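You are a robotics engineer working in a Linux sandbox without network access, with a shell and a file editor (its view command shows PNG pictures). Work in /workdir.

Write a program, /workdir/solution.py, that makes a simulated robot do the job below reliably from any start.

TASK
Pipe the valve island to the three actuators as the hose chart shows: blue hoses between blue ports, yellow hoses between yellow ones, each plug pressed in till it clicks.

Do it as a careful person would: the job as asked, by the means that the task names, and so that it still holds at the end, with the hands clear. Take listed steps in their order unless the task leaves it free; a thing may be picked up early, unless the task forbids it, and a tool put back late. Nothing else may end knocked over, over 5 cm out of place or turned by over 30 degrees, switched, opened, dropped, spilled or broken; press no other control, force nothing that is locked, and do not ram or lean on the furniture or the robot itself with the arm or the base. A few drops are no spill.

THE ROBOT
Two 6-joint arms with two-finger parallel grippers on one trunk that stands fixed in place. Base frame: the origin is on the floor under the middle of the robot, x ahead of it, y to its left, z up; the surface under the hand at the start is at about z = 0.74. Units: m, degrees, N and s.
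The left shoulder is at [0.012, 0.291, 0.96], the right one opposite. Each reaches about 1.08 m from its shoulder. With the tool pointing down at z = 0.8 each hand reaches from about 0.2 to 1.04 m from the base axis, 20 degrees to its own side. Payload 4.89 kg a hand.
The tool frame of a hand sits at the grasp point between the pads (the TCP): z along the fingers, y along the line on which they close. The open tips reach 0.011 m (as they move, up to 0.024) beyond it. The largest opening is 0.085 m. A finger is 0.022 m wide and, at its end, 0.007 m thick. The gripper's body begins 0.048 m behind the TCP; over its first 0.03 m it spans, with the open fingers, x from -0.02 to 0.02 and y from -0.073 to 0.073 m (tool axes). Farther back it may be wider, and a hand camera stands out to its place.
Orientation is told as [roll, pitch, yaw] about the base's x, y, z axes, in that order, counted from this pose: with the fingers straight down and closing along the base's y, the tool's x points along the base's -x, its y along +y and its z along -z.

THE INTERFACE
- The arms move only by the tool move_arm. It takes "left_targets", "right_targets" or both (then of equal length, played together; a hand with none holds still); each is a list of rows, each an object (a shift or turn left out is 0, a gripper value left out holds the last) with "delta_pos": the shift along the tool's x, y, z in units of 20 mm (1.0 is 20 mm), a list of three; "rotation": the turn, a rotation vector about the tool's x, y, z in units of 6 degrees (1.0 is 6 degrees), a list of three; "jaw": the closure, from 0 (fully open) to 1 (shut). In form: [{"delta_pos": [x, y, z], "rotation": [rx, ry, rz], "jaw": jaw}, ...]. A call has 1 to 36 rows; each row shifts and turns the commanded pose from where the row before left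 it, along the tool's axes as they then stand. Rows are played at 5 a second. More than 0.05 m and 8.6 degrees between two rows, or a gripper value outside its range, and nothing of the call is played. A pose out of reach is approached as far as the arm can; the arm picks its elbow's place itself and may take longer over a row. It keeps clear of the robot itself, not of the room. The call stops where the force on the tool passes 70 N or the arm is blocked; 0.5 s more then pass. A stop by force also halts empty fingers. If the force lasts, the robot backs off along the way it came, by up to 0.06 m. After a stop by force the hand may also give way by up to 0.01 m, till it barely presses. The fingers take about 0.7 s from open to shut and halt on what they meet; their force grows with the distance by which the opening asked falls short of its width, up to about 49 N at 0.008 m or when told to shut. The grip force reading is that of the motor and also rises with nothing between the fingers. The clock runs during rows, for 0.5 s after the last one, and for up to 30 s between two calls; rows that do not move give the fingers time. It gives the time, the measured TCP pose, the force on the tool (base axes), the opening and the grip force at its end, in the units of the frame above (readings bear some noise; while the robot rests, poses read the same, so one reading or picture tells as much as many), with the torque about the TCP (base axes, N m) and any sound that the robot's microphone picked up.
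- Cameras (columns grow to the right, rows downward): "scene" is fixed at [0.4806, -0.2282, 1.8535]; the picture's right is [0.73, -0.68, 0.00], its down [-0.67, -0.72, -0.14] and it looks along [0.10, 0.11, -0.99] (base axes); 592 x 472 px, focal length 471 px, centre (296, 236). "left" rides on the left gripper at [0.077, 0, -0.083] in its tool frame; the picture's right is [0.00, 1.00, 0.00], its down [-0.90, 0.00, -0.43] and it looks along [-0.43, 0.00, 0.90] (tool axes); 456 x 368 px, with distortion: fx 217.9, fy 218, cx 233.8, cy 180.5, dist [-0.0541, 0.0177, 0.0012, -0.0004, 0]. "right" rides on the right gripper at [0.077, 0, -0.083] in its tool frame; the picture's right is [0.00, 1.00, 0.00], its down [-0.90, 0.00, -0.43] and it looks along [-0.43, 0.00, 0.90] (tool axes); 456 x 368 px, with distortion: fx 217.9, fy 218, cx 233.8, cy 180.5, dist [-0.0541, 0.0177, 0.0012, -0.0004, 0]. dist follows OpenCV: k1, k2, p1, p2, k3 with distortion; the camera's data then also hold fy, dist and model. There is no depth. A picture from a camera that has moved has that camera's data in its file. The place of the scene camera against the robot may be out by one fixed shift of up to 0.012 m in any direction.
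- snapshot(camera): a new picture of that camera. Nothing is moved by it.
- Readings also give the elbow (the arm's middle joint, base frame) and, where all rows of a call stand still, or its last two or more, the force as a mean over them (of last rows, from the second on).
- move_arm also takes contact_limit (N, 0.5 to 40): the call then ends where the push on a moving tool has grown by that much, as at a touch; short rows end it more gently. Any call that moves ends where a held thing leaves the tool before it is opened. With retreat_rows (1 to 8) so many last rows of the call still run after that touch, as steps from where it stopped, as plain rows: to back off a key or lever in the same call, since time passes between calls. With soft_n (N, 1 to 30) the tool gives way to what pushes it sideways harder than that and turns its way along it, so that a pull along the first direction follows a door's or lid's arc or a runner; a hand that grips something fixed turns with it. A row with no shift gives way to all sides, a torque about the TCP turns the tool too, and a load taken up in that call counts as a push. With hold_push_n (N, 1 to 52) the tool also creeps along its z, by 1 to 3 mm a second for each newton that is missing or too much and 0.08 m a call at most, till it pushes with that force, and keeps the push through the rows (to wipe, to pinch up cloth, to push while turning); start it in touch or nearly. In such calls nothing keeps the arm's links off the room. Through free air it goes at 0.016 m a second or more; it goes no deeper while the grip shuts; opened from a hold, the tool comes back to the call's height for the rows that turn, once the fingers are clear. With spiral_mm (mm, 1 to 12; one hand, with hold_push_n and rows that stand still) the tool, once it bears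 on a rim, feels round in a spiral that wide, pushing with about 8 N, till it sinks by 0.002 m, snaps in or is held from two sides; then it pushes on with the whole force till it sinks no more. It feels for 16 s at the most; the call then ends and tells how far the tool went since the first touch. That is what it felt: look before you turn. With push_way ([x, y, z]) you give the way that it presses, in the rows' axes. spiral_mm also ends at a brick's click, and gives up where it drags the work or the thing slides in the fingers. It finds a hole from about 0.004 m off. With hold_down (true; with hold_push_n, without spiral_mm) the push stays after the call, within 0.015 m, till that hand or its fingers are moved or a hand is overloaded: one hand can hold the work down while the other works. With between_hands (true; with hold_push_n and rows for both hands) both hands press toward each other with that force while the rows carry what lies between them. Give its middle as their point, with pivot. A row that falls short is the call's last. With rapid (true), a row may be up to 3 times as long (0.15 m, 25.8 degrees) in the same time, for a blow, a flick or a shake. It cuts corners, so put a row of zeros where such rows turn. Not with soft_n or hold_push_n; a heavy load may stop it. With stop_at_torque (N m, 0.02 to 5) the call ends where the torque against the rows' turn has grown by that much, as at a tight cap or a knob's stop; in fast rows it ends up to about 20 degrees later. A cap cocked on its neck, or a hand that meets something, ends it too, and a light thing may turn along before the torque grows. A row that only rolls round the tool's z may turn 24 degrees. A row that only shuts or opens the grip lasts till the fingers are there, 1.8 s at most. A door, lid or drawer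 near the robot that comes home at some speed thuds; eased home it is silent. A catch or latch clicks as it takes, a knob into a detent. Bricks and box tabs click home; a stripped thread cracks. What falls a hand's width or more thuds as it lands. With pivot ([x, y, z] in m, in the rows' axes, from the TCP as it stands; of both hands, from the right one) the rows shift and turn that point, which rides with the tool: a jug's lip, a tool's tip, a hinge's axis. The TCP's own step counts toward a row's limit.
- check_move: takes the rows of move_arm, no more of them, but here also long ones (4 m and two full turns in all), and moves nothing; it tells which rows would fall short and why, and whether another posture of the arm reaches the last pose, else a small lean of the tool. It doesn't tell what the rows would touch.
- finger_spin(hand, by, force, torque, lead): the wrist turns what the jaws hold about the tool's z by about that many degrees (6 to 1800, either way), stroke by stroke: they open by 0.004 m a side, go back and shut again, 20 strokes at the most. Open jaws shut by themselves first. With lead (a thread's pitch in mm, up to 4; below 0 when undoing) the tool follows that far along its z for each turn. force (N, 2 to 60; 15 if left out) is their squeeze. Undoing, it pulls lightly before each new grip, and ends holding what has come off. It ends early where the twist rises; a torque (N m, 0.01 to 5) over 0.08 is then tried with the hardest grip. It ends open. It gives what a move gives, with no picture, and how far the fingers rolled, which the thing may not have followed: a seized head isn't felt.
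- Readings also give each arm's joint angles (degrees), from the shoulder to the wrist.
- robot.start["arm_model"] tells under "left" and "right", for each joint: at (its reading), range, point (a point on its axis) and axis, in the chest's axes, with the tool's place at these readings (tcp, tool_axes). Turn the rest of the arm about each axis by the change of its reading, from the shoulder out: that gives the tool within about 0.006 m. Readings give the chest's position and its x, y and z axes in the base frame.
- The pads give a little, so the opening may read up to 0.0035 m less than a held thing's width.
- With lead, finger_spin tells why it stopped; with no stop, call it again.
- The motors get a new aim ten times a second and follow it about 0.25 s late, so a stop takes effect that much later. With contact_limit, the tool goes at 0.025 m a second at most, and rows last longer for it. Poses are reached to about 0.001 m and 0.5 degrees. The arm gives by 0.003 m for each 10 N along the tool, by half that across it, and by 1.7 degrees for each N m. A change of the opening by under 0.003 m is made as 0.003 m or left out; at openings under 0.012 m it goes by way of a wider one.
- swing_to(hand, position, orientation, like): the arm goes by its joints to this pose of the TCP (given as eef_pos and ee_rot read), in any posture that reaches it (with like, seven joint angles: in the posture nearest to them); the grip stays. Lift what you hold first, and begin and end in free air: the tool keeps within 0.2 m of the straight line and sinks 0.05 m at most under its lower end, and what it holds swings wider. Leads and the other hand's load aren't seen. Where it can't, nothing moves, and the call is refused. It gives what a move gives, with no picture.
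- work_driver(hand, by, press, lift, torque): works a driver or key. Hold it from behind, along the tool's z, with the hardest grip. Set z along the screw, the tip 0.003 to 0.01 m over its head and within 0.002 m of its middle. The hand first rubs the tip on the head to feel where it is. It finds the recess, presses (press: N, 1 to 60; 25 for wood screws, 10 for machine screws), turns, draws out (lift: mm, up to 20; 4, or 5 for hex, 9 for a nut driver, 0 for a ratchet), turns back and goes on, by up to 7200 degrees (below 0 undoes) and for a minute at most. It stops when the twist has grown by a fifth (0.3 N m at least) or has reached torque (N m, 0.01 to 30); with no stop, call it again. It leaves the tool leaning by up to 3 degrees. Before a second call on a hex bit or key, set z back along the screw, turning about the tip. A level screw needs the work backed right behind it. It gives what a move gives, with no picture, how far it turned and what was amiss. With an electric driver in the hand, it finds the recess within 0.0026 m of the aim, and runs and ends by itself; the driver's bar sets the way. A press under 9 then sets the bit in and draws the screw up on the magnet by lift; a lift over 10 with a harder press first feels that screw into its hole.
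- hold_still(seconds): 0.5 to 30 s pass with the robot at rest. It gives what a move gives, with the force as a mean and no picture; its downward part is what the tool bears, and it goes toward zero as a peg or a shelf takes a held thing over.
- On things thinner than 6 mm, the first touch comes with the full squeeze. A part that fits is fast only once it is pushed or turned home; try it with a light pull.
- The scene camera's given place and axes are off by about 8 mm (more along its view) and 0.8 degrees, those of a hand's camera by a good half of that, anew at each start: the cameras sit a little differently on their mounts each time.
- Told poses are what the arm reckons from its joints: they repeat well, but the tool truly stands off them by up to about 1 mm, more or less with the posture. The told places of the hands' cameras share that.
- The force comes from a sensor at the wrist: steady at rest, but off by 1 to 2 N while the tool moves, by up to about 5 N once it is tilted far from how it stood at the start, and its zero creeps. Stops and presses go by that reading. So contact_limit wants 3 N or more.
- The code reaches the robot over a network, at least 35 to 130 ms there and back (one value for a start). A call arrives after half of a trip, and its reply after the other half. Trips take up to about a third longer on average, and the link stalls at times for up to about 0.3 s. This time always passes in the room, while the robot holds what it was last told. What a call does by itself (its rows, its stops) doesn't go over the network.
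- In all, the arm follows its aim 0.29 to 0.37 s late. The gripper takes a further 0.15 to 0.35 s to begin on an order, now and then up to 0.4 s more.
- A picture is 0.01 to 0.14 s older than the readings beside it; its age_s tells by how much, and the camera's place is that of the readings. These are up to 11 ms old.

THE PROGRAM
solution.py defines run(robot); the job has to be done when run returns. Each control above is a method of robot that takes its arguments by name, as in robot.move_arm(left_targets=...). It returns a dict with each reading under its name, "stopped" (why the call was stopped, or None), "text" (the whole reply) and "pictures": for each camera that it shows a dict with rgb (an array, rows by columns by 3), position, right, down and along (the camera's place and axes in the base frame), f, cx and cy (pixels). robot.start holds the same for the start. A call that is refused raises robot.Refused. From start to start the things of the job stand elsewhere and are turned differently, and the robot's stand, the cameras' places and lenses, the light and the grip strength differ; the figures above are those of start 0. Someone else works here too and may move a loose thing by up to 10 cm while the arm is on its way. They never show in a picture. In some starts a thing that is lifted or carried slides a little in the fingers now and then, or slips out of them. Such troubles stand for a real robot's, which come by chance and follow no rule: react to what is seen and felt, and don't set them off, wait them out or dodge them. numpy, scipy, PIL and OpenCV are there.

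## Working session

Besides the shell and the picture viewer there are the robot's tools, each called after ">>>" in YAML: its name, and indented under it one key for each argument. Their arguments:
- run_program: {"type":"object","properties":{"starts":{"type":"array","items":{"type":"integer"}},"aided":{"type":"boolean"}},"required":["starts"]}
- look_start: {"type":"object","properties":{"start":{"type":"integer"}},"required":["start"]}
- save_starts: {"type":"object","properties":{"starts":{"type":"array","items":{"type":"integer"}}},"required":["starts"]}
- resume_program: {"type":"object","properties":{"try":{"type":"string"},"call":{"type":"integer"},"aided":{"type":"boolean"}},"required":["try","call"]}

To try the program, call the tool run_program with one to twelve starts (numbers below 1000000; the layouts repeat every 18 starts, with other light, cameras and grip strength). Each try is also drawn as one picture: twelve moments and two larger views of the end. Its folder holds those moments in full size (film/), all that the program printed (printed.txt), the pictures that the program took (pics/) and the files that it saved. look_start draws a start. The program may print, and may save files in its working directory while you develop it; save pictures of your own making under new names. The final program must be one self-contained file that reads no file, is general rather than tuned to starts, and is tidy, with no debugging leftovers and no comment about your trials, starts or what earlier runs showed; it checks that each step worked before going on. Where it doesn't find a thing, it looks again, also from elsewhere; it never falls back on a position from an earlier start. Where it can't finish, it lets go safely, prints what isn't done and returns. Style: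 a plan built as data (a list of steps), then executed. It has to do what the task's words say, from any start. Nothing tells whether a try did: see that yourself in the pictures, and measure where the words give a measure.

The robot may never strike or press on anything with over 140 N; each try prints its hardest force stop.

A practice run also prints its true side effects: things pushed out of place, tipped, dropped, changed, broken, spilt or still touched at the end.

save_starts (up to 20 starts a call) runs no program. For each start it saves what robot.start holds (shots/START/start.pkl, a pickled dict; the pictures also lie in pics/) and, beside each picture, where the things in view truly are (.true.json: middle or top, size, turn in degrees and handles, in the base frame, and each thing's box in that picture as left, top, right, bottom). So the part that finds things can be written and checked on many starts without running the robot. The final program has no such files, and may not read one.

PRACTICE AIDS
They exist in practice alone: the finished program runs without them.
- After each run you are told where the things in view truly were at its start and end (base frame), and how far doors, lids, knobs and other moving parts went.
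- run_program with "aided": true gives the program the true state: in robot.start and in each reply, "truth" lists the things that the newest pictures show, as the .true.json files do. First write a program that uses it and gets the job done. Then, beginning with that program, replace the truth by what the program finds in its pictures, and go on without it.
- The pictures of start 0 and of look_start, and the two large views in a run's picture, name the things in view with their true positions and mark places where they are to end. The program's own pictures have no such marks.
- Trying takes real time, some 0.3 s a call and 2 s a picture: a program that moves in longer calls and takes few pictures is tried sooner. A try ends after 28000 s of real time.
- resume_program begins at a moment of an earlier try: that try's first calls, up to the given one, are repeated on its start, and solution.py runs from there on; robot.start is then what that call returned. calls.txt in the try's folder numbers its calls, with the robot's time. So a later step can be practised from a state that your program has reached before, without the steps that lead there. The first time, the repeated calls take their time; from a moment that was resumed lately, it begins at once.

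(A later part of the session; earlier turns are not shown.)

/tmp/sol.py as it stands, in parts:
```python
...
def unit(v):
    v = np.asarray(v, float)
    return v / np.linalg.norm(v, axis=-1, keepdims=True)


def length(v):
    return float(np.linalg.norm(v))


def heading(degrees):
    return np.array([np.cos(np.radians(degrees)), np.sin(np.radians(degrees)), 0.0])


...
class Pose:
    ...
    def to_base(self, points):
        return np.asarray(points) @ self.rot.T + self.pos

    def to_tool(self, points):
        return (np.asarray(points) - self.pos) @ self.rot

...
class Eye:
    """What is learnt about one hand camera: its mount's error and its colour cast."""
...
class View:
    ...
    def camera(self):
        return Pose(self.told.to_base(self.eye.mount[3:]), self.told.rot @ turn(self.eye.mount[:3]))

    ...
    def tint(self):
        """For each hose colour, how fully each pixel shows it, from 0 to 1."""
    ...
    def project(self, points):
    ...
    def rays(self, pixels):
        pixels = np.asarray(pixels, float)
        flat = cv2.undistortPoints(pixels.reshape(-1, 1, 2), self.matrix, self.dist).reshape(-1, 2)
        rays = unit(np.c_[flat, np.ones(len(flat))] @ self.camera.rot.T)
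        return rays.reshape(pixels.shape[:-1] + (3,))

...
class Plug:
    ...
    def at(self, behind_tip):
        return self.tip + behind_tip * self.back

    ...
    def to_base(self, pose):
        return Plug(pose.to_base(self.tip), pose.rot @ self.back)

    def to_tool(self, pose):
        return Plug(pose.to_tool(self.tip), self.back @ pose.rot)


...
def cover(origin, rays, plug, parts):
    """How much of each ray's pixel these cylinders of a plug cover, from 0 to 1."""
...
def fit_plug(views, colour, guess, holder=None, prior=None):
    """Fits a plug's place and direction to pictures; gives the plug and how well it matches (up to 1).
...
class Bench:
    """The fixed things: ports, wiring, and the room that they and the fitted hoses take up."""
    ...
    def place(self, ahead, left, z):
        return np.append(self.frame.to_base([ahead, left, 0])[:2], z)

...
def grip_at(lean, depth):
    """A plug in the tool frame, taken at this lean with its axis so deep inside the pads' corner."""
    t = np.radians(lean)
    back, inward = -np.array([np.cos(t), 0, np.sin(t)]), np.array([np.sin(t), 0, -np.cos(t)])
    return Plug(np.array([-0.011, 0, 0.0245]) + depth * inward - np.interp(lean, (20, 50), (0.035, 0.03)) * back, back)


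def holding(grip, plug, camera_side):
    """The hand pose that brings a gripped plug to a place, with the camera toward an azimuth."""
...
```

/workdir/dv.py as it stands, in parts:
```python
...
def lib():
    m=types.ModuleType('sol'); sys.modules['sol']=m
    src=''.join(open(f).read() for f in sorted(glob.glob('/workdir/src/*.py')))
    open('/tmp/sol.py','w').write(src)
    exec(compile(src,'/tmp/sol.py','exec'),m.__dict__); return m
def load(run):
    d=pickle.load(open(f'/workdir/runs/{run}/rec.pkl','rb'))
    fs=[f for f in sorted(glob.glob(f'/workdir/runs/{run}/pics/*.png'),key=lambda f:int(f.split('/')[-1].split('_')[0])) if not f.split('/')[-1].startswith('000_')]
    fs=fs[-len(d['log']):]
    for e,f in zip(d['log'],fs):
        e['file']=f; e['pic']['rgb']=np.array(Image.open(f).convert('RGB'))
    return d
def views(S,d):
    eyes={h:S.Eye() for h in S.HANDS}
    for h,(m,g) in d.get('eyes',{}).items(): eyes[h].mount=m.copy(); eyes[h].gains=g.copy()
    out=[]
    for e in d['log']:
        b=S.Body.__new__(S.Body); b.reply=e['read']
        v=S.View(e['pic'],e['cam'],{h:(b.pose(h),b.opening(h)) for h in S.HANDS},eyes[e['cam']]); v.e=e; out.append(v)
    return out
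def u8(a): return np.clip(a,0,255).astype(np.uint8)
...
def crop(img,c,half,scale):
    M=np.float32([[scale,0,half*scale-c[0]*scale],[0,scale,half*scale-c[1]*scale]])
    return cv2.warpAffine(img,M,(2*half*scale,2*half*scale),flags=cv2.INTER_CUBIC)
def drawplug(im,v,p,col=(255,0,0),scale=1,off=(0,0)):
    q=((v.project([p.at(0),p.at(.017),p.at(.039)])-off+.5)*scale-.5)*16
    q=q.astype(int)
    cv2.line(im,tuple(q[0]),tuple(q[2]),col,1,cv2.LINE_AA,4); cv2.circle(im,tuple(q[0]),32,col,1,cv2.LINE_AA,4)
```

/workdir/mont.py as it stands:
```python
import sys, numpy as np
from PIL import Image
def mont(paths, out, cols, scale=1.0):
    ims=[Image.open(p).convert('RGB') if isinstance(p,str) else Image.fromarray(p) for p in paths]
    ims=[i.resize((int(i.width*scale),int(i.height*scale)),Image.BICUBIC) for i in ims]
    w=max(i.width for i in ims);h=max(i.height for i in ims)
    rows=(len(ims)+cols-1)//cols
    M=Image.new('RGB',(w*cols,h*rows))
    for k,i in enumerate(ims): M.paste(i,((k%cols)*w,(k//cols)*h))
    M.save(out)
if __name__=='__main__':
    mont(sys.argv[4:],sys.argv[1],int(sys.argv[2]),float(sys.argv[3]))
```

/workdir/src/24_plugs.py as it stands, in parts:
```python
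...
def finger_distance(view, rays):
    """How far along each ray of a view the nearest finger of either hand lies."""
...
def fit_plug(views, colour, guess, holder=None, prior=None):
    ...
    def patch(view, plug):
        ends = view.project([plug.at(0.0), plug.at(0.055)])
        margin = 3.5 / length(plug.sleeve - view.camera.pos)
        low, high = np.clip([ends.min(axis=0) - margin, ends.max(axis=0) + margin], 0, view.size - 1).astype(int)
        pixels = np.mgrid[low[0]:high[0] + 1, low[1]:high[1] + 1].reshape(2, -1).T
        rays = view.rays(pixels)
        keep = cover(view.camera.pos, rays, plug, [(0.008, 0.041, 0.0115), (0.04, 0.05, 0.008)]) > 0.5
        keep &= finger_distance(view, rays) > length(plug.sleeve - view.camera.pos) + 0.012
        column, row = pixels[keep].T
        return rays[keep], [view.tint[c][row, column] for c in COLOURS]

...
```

View /workdir/v/a.png

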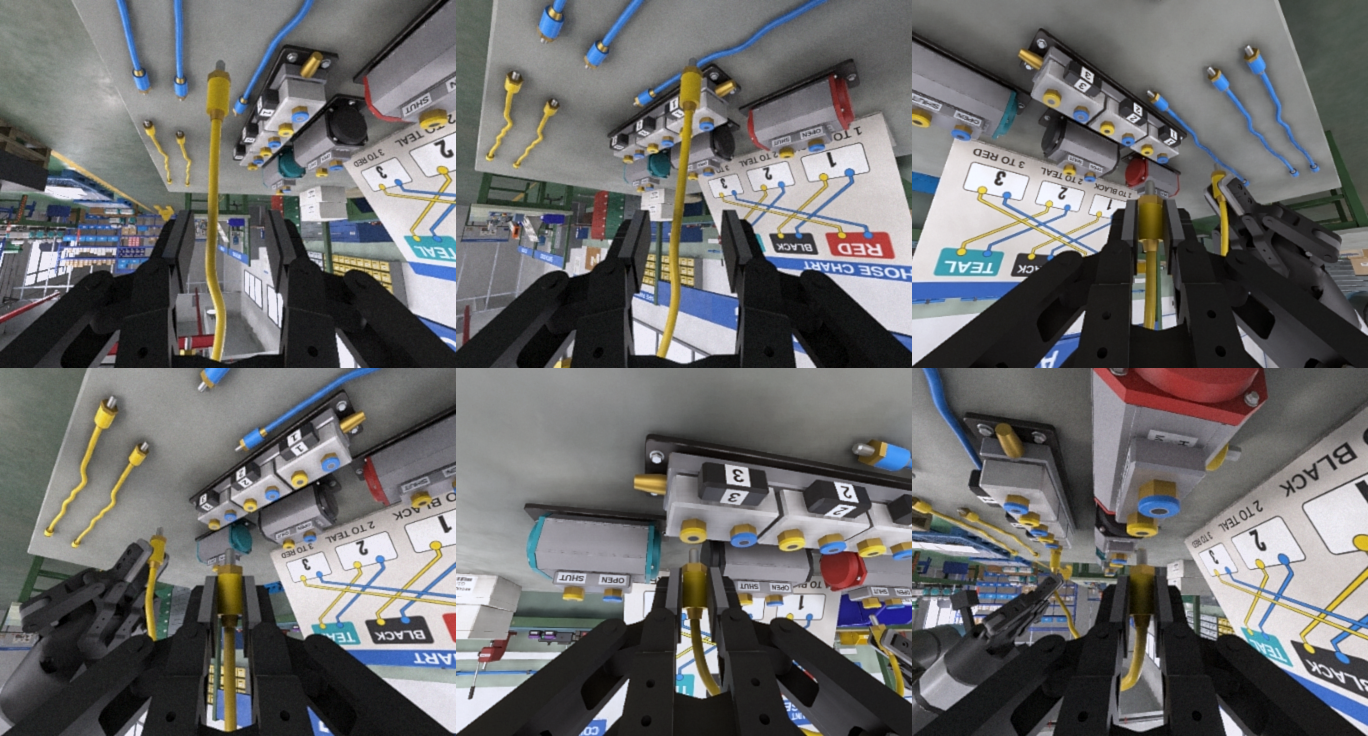

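View /workdir/runs/015_start0/film.png

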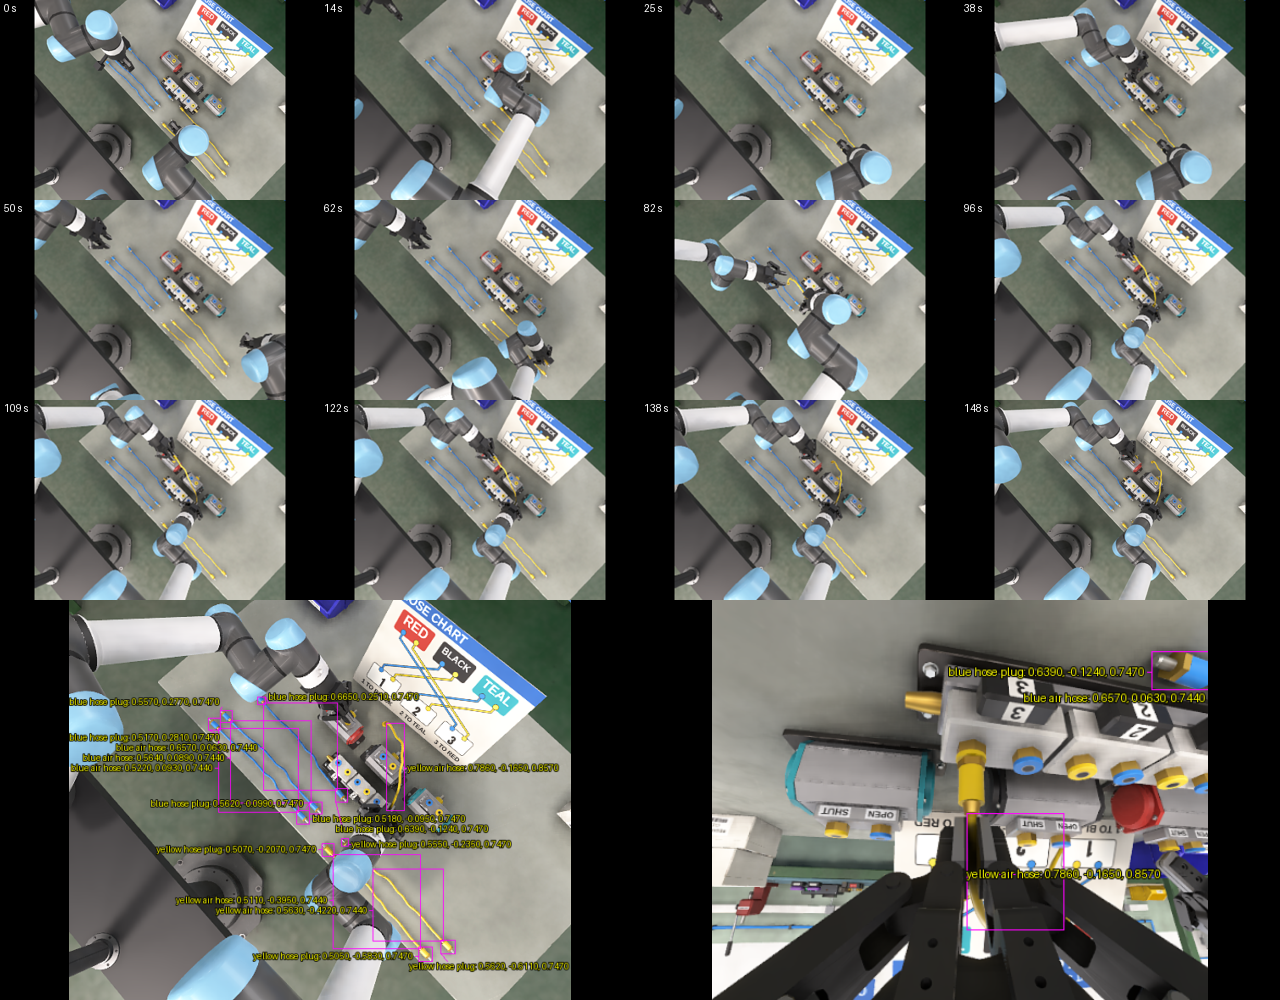

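```bash
cd /workdir && cat > t4.py <<'E'
from dv import *
S=lib(); d=load('015_start0'); V=views(S,d)
g={'left':S.grip_at(50,.0105),'right':S.grip_at(50,.007)}
ims=[]
for h in ('left','right'):
  f,m=S.fit_plug(V[21:23],'yellow',g[h],h,S.between_pads); print(h,f,g[h],m)
  for i in ((21,22,24) if h=='left' else (22,21,23)):
    v=V[i]; p=f.to_base(v.hands[h][0]); c=v.project(p.sleeve); sc=5
    im=crop(u8(v.rgb*1.2),c,40,sc); off=c-40+.5-.5/sc
    drawplug(im,v,p,(255,0,0),sc,off); drawplug(im,v,g[h].to_base(v.hands[h][0]),(0,255,0),sc,off)
    ims.append(im)
    print(i,v.hands[h][1],[ (t['name'],t.get('middle',t.get('top'))) for t in (v.e['truth'] or []) if 'plug' in t['name'] and t.get('middle',t.get('top'))[2]>.76] if isinstance(v.e['truth'],list) else type(v.e['truth']), p.at(.022))
mont(ims,'v/a.png',3,1.0)
E
python3 t4.py | tail -12
```

```text
left Plug(tip=array([0.0212, 0.0001, 0.0366]), back=array([-0.7907, -0.0154, -0.6121])) Plug(tip=array([0.0163, 0.    , 0.0407]), back=array([-0.6428, -0.    , -0.766 ])) 0.5719050992418271Traceback (most recent call last):
  File "/workdir/t4.py", line 12, in <module>
    print(i,v.hands[h][1],[ (t['name'],t.get('middle',t.get('top'))) for t in (v.e['truth'] or []) if 'plug' in t['name'] and t.get('middle',t.get('top'))[2]>.76] if isinstance(v.e['truth'],list) else type(v.e['truth']), p.at(.022))
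                                                                                                                              ~~~~~~~~~~~~~~~~~~~~~~~~~~~~^^^
TypeError: 'NoneType' object is not subscriptable
```

View /workdir/v/a.png

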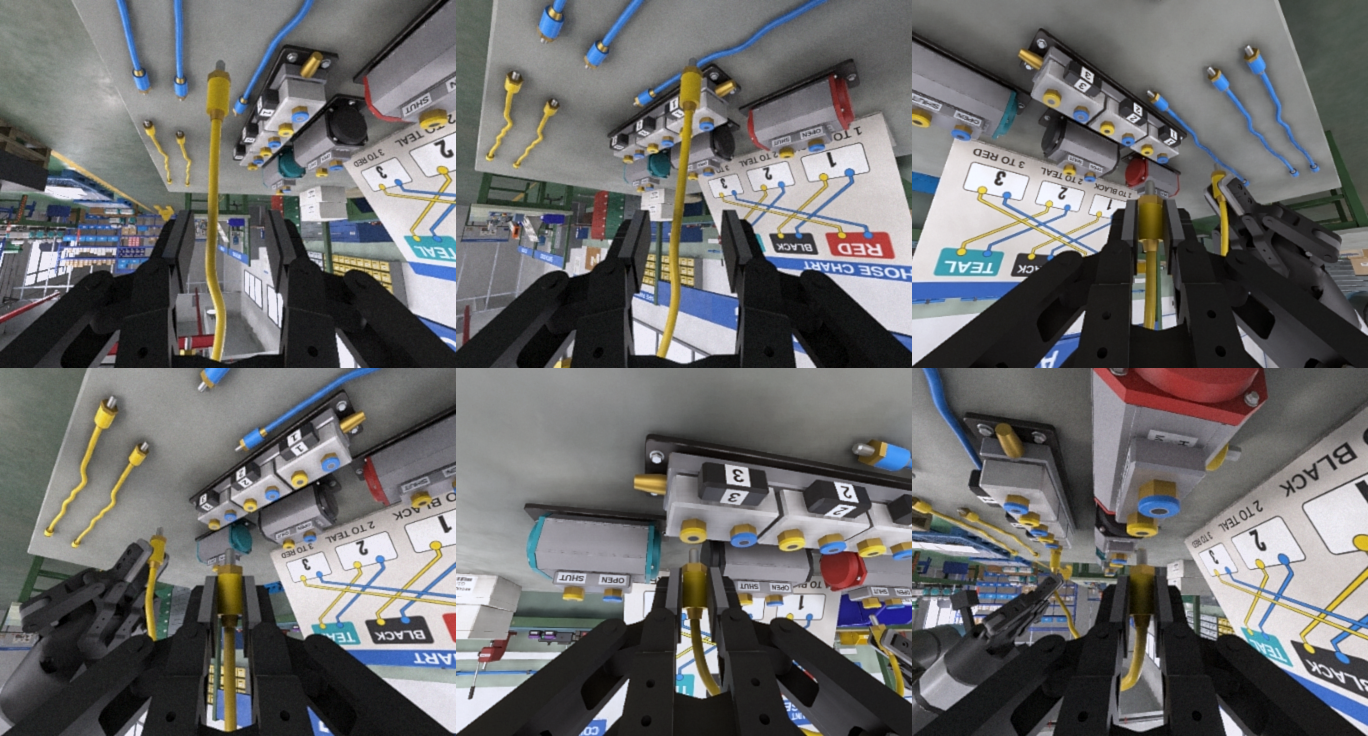

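```bash
cd /workdir && cat > t4.py <<'E'
from dv import *
S=lib(); d=load('015_start0'); V=views(S,d)
print(V[21].e['truth'][0] if V[21].e['truth'] else None)
g={'left':S.grip_at(50,.0105),'right':S.grip_at(50,.007)}
ims=[]
for h in ('left','right'):
  f,m=S.fit_plug(V[21:23],'yellow',g[h],h,S.between_pads); print(h,f,g[h],m)
  for i in ((21,22,24) if h=='left' else (22,21,23)):
    v=V[i]; p=f.to_base(v.hands[h][0]); c=v.project(p.sleeve); sc=5
    im=crop(u8(v.rgb*1.2),c,40,sc); off=c-40+.5-.5/sc
    drawplug(im,v,p,(255,0,0),sc,off); drawplug(im,v,g[h].to_base(v.hands[h][0]),(0,255,0),sc,off)
    ims.append(im)
mont(ims,'v/a.png',3,1.0)
E
python3 t4.py | tail -12
```

```text
{'name': 'blue air hose', 'centre': [0.522, 0.093, 0.744], 'corners': [[0.518, -0.075, 0.747], [0.518, -0.075, 0.747], [0.517, 0.261, 0.747], [0.517, 0.261, 0.747]], 'top_z': 0.747}
left Plug(tip=array([0.0212, 0.0001, 0.0366]), back=array([-0.7907, -0.0154, -0.6121])) Plug(tip=array([0.0163, 0.    , 0.0407]), back=array([-0.6428, -0.    , -0.766 ])) 0.5719050992418271
right Plug(tip=array([0.0133, 0.0001, 0.0416]), back=array([-0.6636, -0.0045, -0.748 ])) Plug(tip=array([0.0136, 0.    , 0.043 ]), back=array([-0.6428, -0.    , -0.766 ])) 0.9809590405259832
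```

View /workdir/v/a.png

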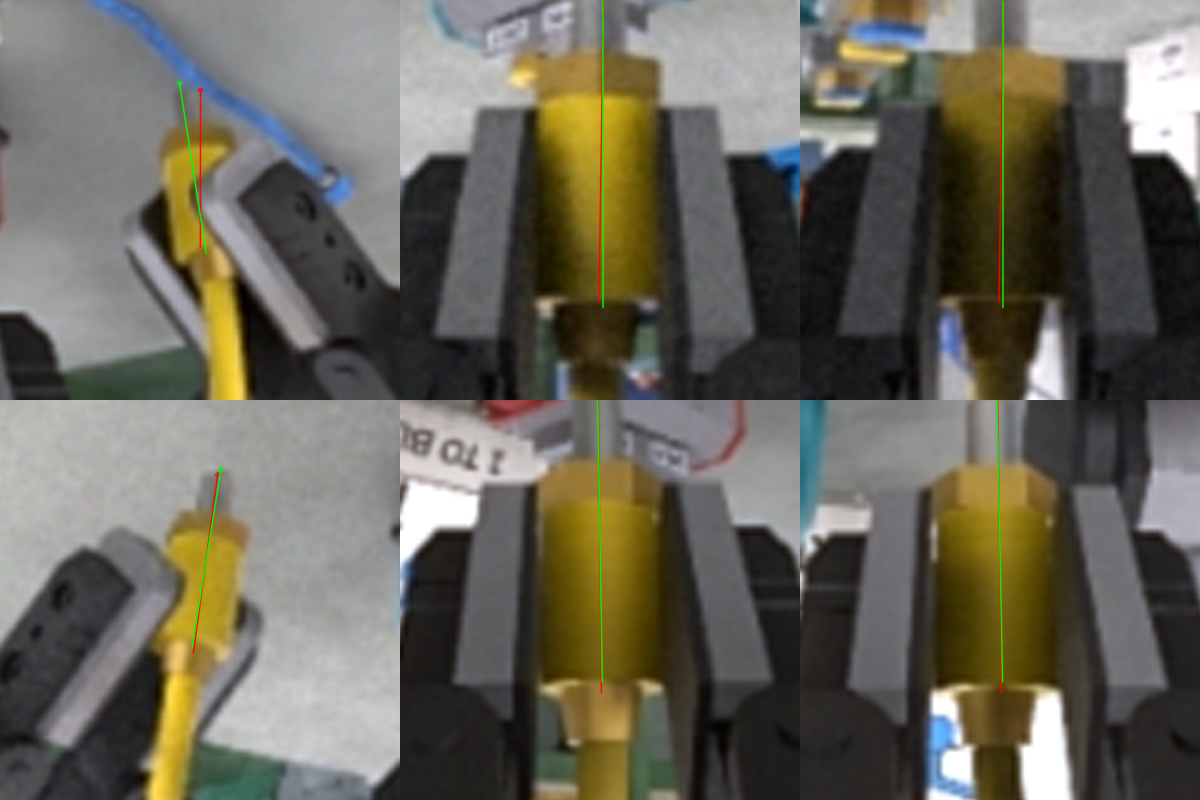

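```bash
cd /workdir
python3 - <<'E'
import re
p='/workdir/src/24_plugs.py'; s=open(p).read()
s=s.replace("""        keep &= finger_distance(view, rays) > length(plug.sleeve - view.camera.pos) + 0.012
""","""        level = rays - np.outer(rays @ plug.back, plug.back)
        to_axis = level @ (plug.sleeve - view.camera.pos) / np.sum(level ** 2, axis=1)
        keep &= finger_distance(view, rays) > to_axis
""")
open(p,'w').write(s)
E
python3 t4.py | tail -2
```

```text
left Plug(tip=array([0.0201, 0.0003, 0.0372]), back=array([-0.7265, -0.0199, -0.6869])) Plug(tip=array([0.0163, 0.    , 0.0407]), back=array([-0.6428, -0.    , -0.766 ])) 0.8480865696979378
right Plug(tip=array([0.0123, 0.0002, 0.0425]), back=array([-0.6113, -0.0073, -0.7913])) Plug(tip=array([0.0136, 0.    , 0.043 ]), back=array([-0.6428, -0.    , -0.766 ])) 0.9807286166285416
```

View /workdir/v/a.png

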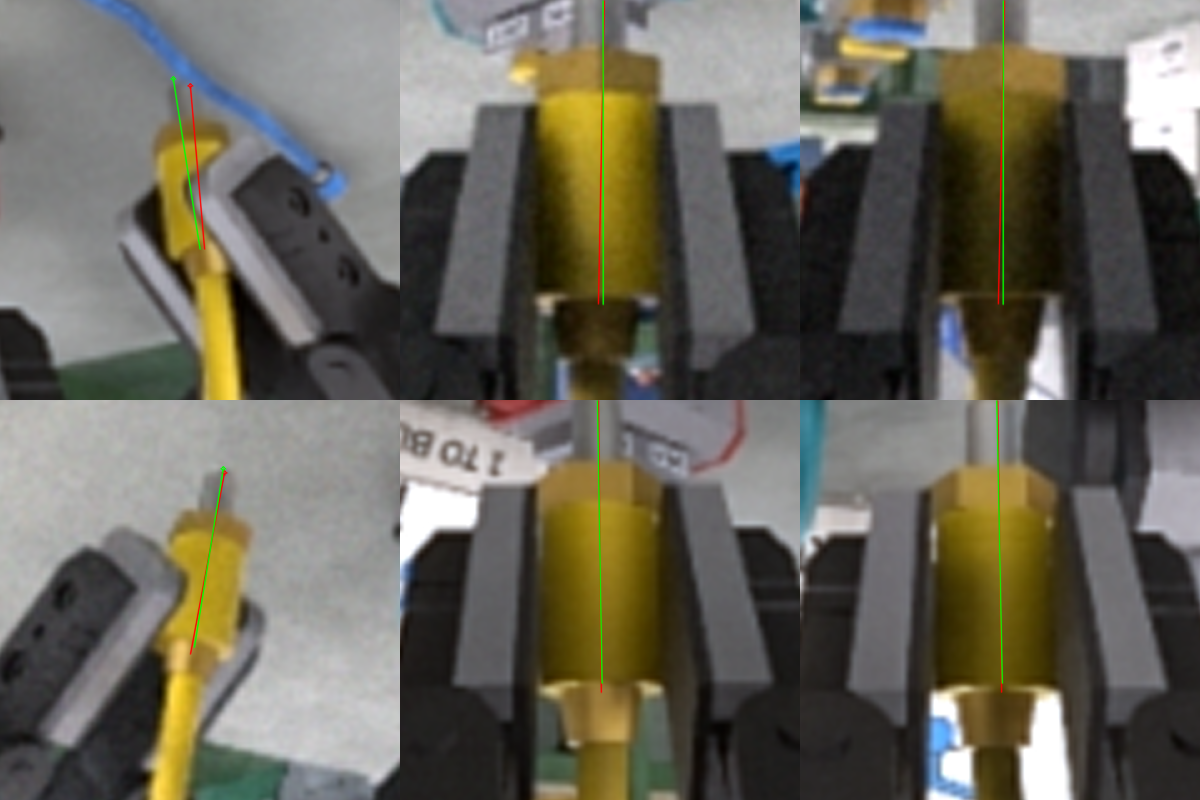

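```bash
cd /workdir && cat > t5.py <<'E'
from dv import *
S=lib(); d=load('015_start0'); V=views(S,d)
g={'left':S.grip_at(50,.0105),'right':S.grip_at(50,.007)}
ims=[]
for h,ids in (('left',(21,22)),('right',(22,21))):
  for i in ids:
    v=V[i]; p=g[h].to_base(v.hands[h][0]); c=v.project(p.sleeve); sc=4
    H,W=v.raw.shape[:2]
    px=np.mgrid[0:W,0:H].transpose(2,1,0); rays=v.rays(px); r=rays.reshape(-1,3)
    level=r-np.outer(r@p.back,p.back); ta=level@(p.sleeve-v.camera.pos)/np.sum(level**2,1)
    keep=(S.finger_distance(v,r)>ta).reshape(H,W)
    cov=S.cover(v.camera.pos,r,p,[S.HEX,S.SLEEVE,S.CRIMP,S.HOSE_END]).reshape(H,W)
    a=u8(v.rgb*1.2).copy(); a[~keep]=u8(a[~keep]*.6+[90,0,0])
    b=u8(np.stack([v.tint['yellow']*230,cov*200,~keep*120],-1))
    ims+= [crop(a,c,36,sc),crop(b,c,36,sc)]
mont(ims,'v/a.png',4,1.0)
E
python3 t5.py | tail -2
```

```text
(no output)
```

View /workdir/v/a.png

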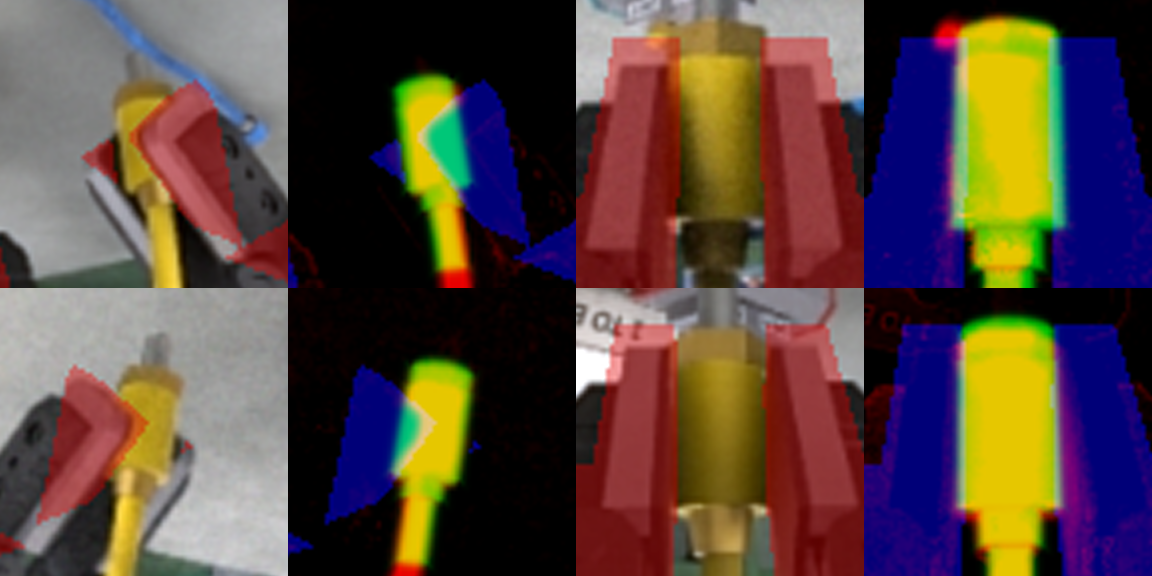

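```bash
cd /workdir && cat > t6.py <<'E'
from dv import *
S=lib(); d=load('015_start0'); V=views(S,d)
bench=S.Bench(d['ports'],d['wiring'])
v=V[21]; rel=S.Pose(v.hands['right'][0].to_tool(v.camera.pos), v.hands['right'][0].rot.T@v.camera.rot)
g=S.grip_at(50,.009)
for (sv,av,yv,zv),(sh,ah,yh,zh) in (((170,-.125,.04,.91),(110,-.085,.04,.86)),((170,-.125,.03,.92),(112,-.08,.035,.865)),((175,-.13,.025,.915),(112,-.08,.035,.865)),((175,-.13,.02,.925),(112,-.08,.03,.865))):
    P=S.holding(g,S.Plug(bench.place(av,-yv,zv),S.UP),360-sv); H=S.holding(g,S.Plug(bench.place(ah,yh,zh),S.UP),sh)
    v.told=S.Pose(P.to_base(rel.pos),P.rot@rel.rot); v.eye=S.Eye()
    p=g.to_base(H); los=p.sleeve-v.camera.pos
    print(S.length(los).__round__(3), (S.unit(los)@H.rot).round(2), 'fwd',(S.unit(los)@S.heading(sh)).round(2), v.project([p.tip,p.at(.055)]).round().ravel(), 'gap',S.length(p.tip-g.to_base(P).tip).__round__(3),
      'hand',min(S.length(P.to_base(a[:3])-H.to_base(b[:3]))-a[3]-b[3] for a in S.HAND_BALLS for b in S.HAND_BALLS).__round__(3))
E
python3 t6.py
```

```text
0.214 [0.4  0.9  0.16] fwd 0.2 [308. 154. 318. 208.] gap 0.102 hand 0.059
0.213 [0.34 0.91 0.25] fwd 0.1 [291. 151. 299. 204.] gap 0.096 hand 0.047
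0.21 [0.26 0.92 0.29] fwd 0.02 [291. 155. 299. 209.] gap 0.093 hand 0.041
0.211 [0.26 0.9  0.35] fwd -0.03 [281. 146. 287. 198.] gap 0.093 hand 0.033
```

```bash
cd /workdir && sed -i 's/^for (sv,av,yv,zv).*/for (sv,av,yv,zv),(sh,ah,yh,zh) in (((180,-.115,.035,.92),(112,-.1,.04,.86)),((182,-.11,.035,.915),(114,-.11,.04,.865)),((180,-.11,.03,.91),(115,-.105,.04,.86))):/' t6.py && python3 t6.py && cat src/22_ports.py | sed -n 1,160p | grep -n "def " && cat ik.py | head -40
```

```text
0.188 [0.4  0.87 0.31] fwd 0.11 [325. 121. 338. 180.] gap 0.097 hand 0.049
0.17 [0.38 0.87 0.31] fwd 0.09 [336. 116. 354. 183.] gap 0.09 hand 0.039
0.174 [0.35 0.88 0.32] fwd 0.06 [326. 122. 341. 187.] gap 0.086 hand 0.035
5:def spots(flat, radius, least):
11:def even_rows(points, shortest, longest, slack):
20:def ring_pairs(view, z):
31:def pair_rows(pairs, shortest, longest, slack):
43:def find_ports(view):
56:def find_hole(view, port, colour, reach):
75:def calibrate(views, ports):
90:        def misses(x):
105:def cap_colours(view, ports):
118:def boldest(patch):
125:def read_chart(view, caps):
127:    def along_line(image, start, end):
131:    def drawn(low, high):
import numpy as np
def slack(hand,pose):
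    sg=1 if hand=='left' else -1
    W=pose.pos-0.242*pose.rot[:,2]-[0.06,0.42*sg,0.96]
    r=np.hypot(*W[:2]); a=np.arctan2(W[1],W[0])+sg*np.arcsin(0.1333/r)
    rad=np.array([np.cos(a),np.sin(a),0]); n=np.cross([0,0,1.],rad)
    ax=np.cross(pose.rot[:,2],n); s=np.linalg.norm(ax); ax/=s
    P=W-0.0997*ax
    return 0.817-np.hypot(P@rad,P[2]), np.degrees(np.arcsin(min(s,1)))
```

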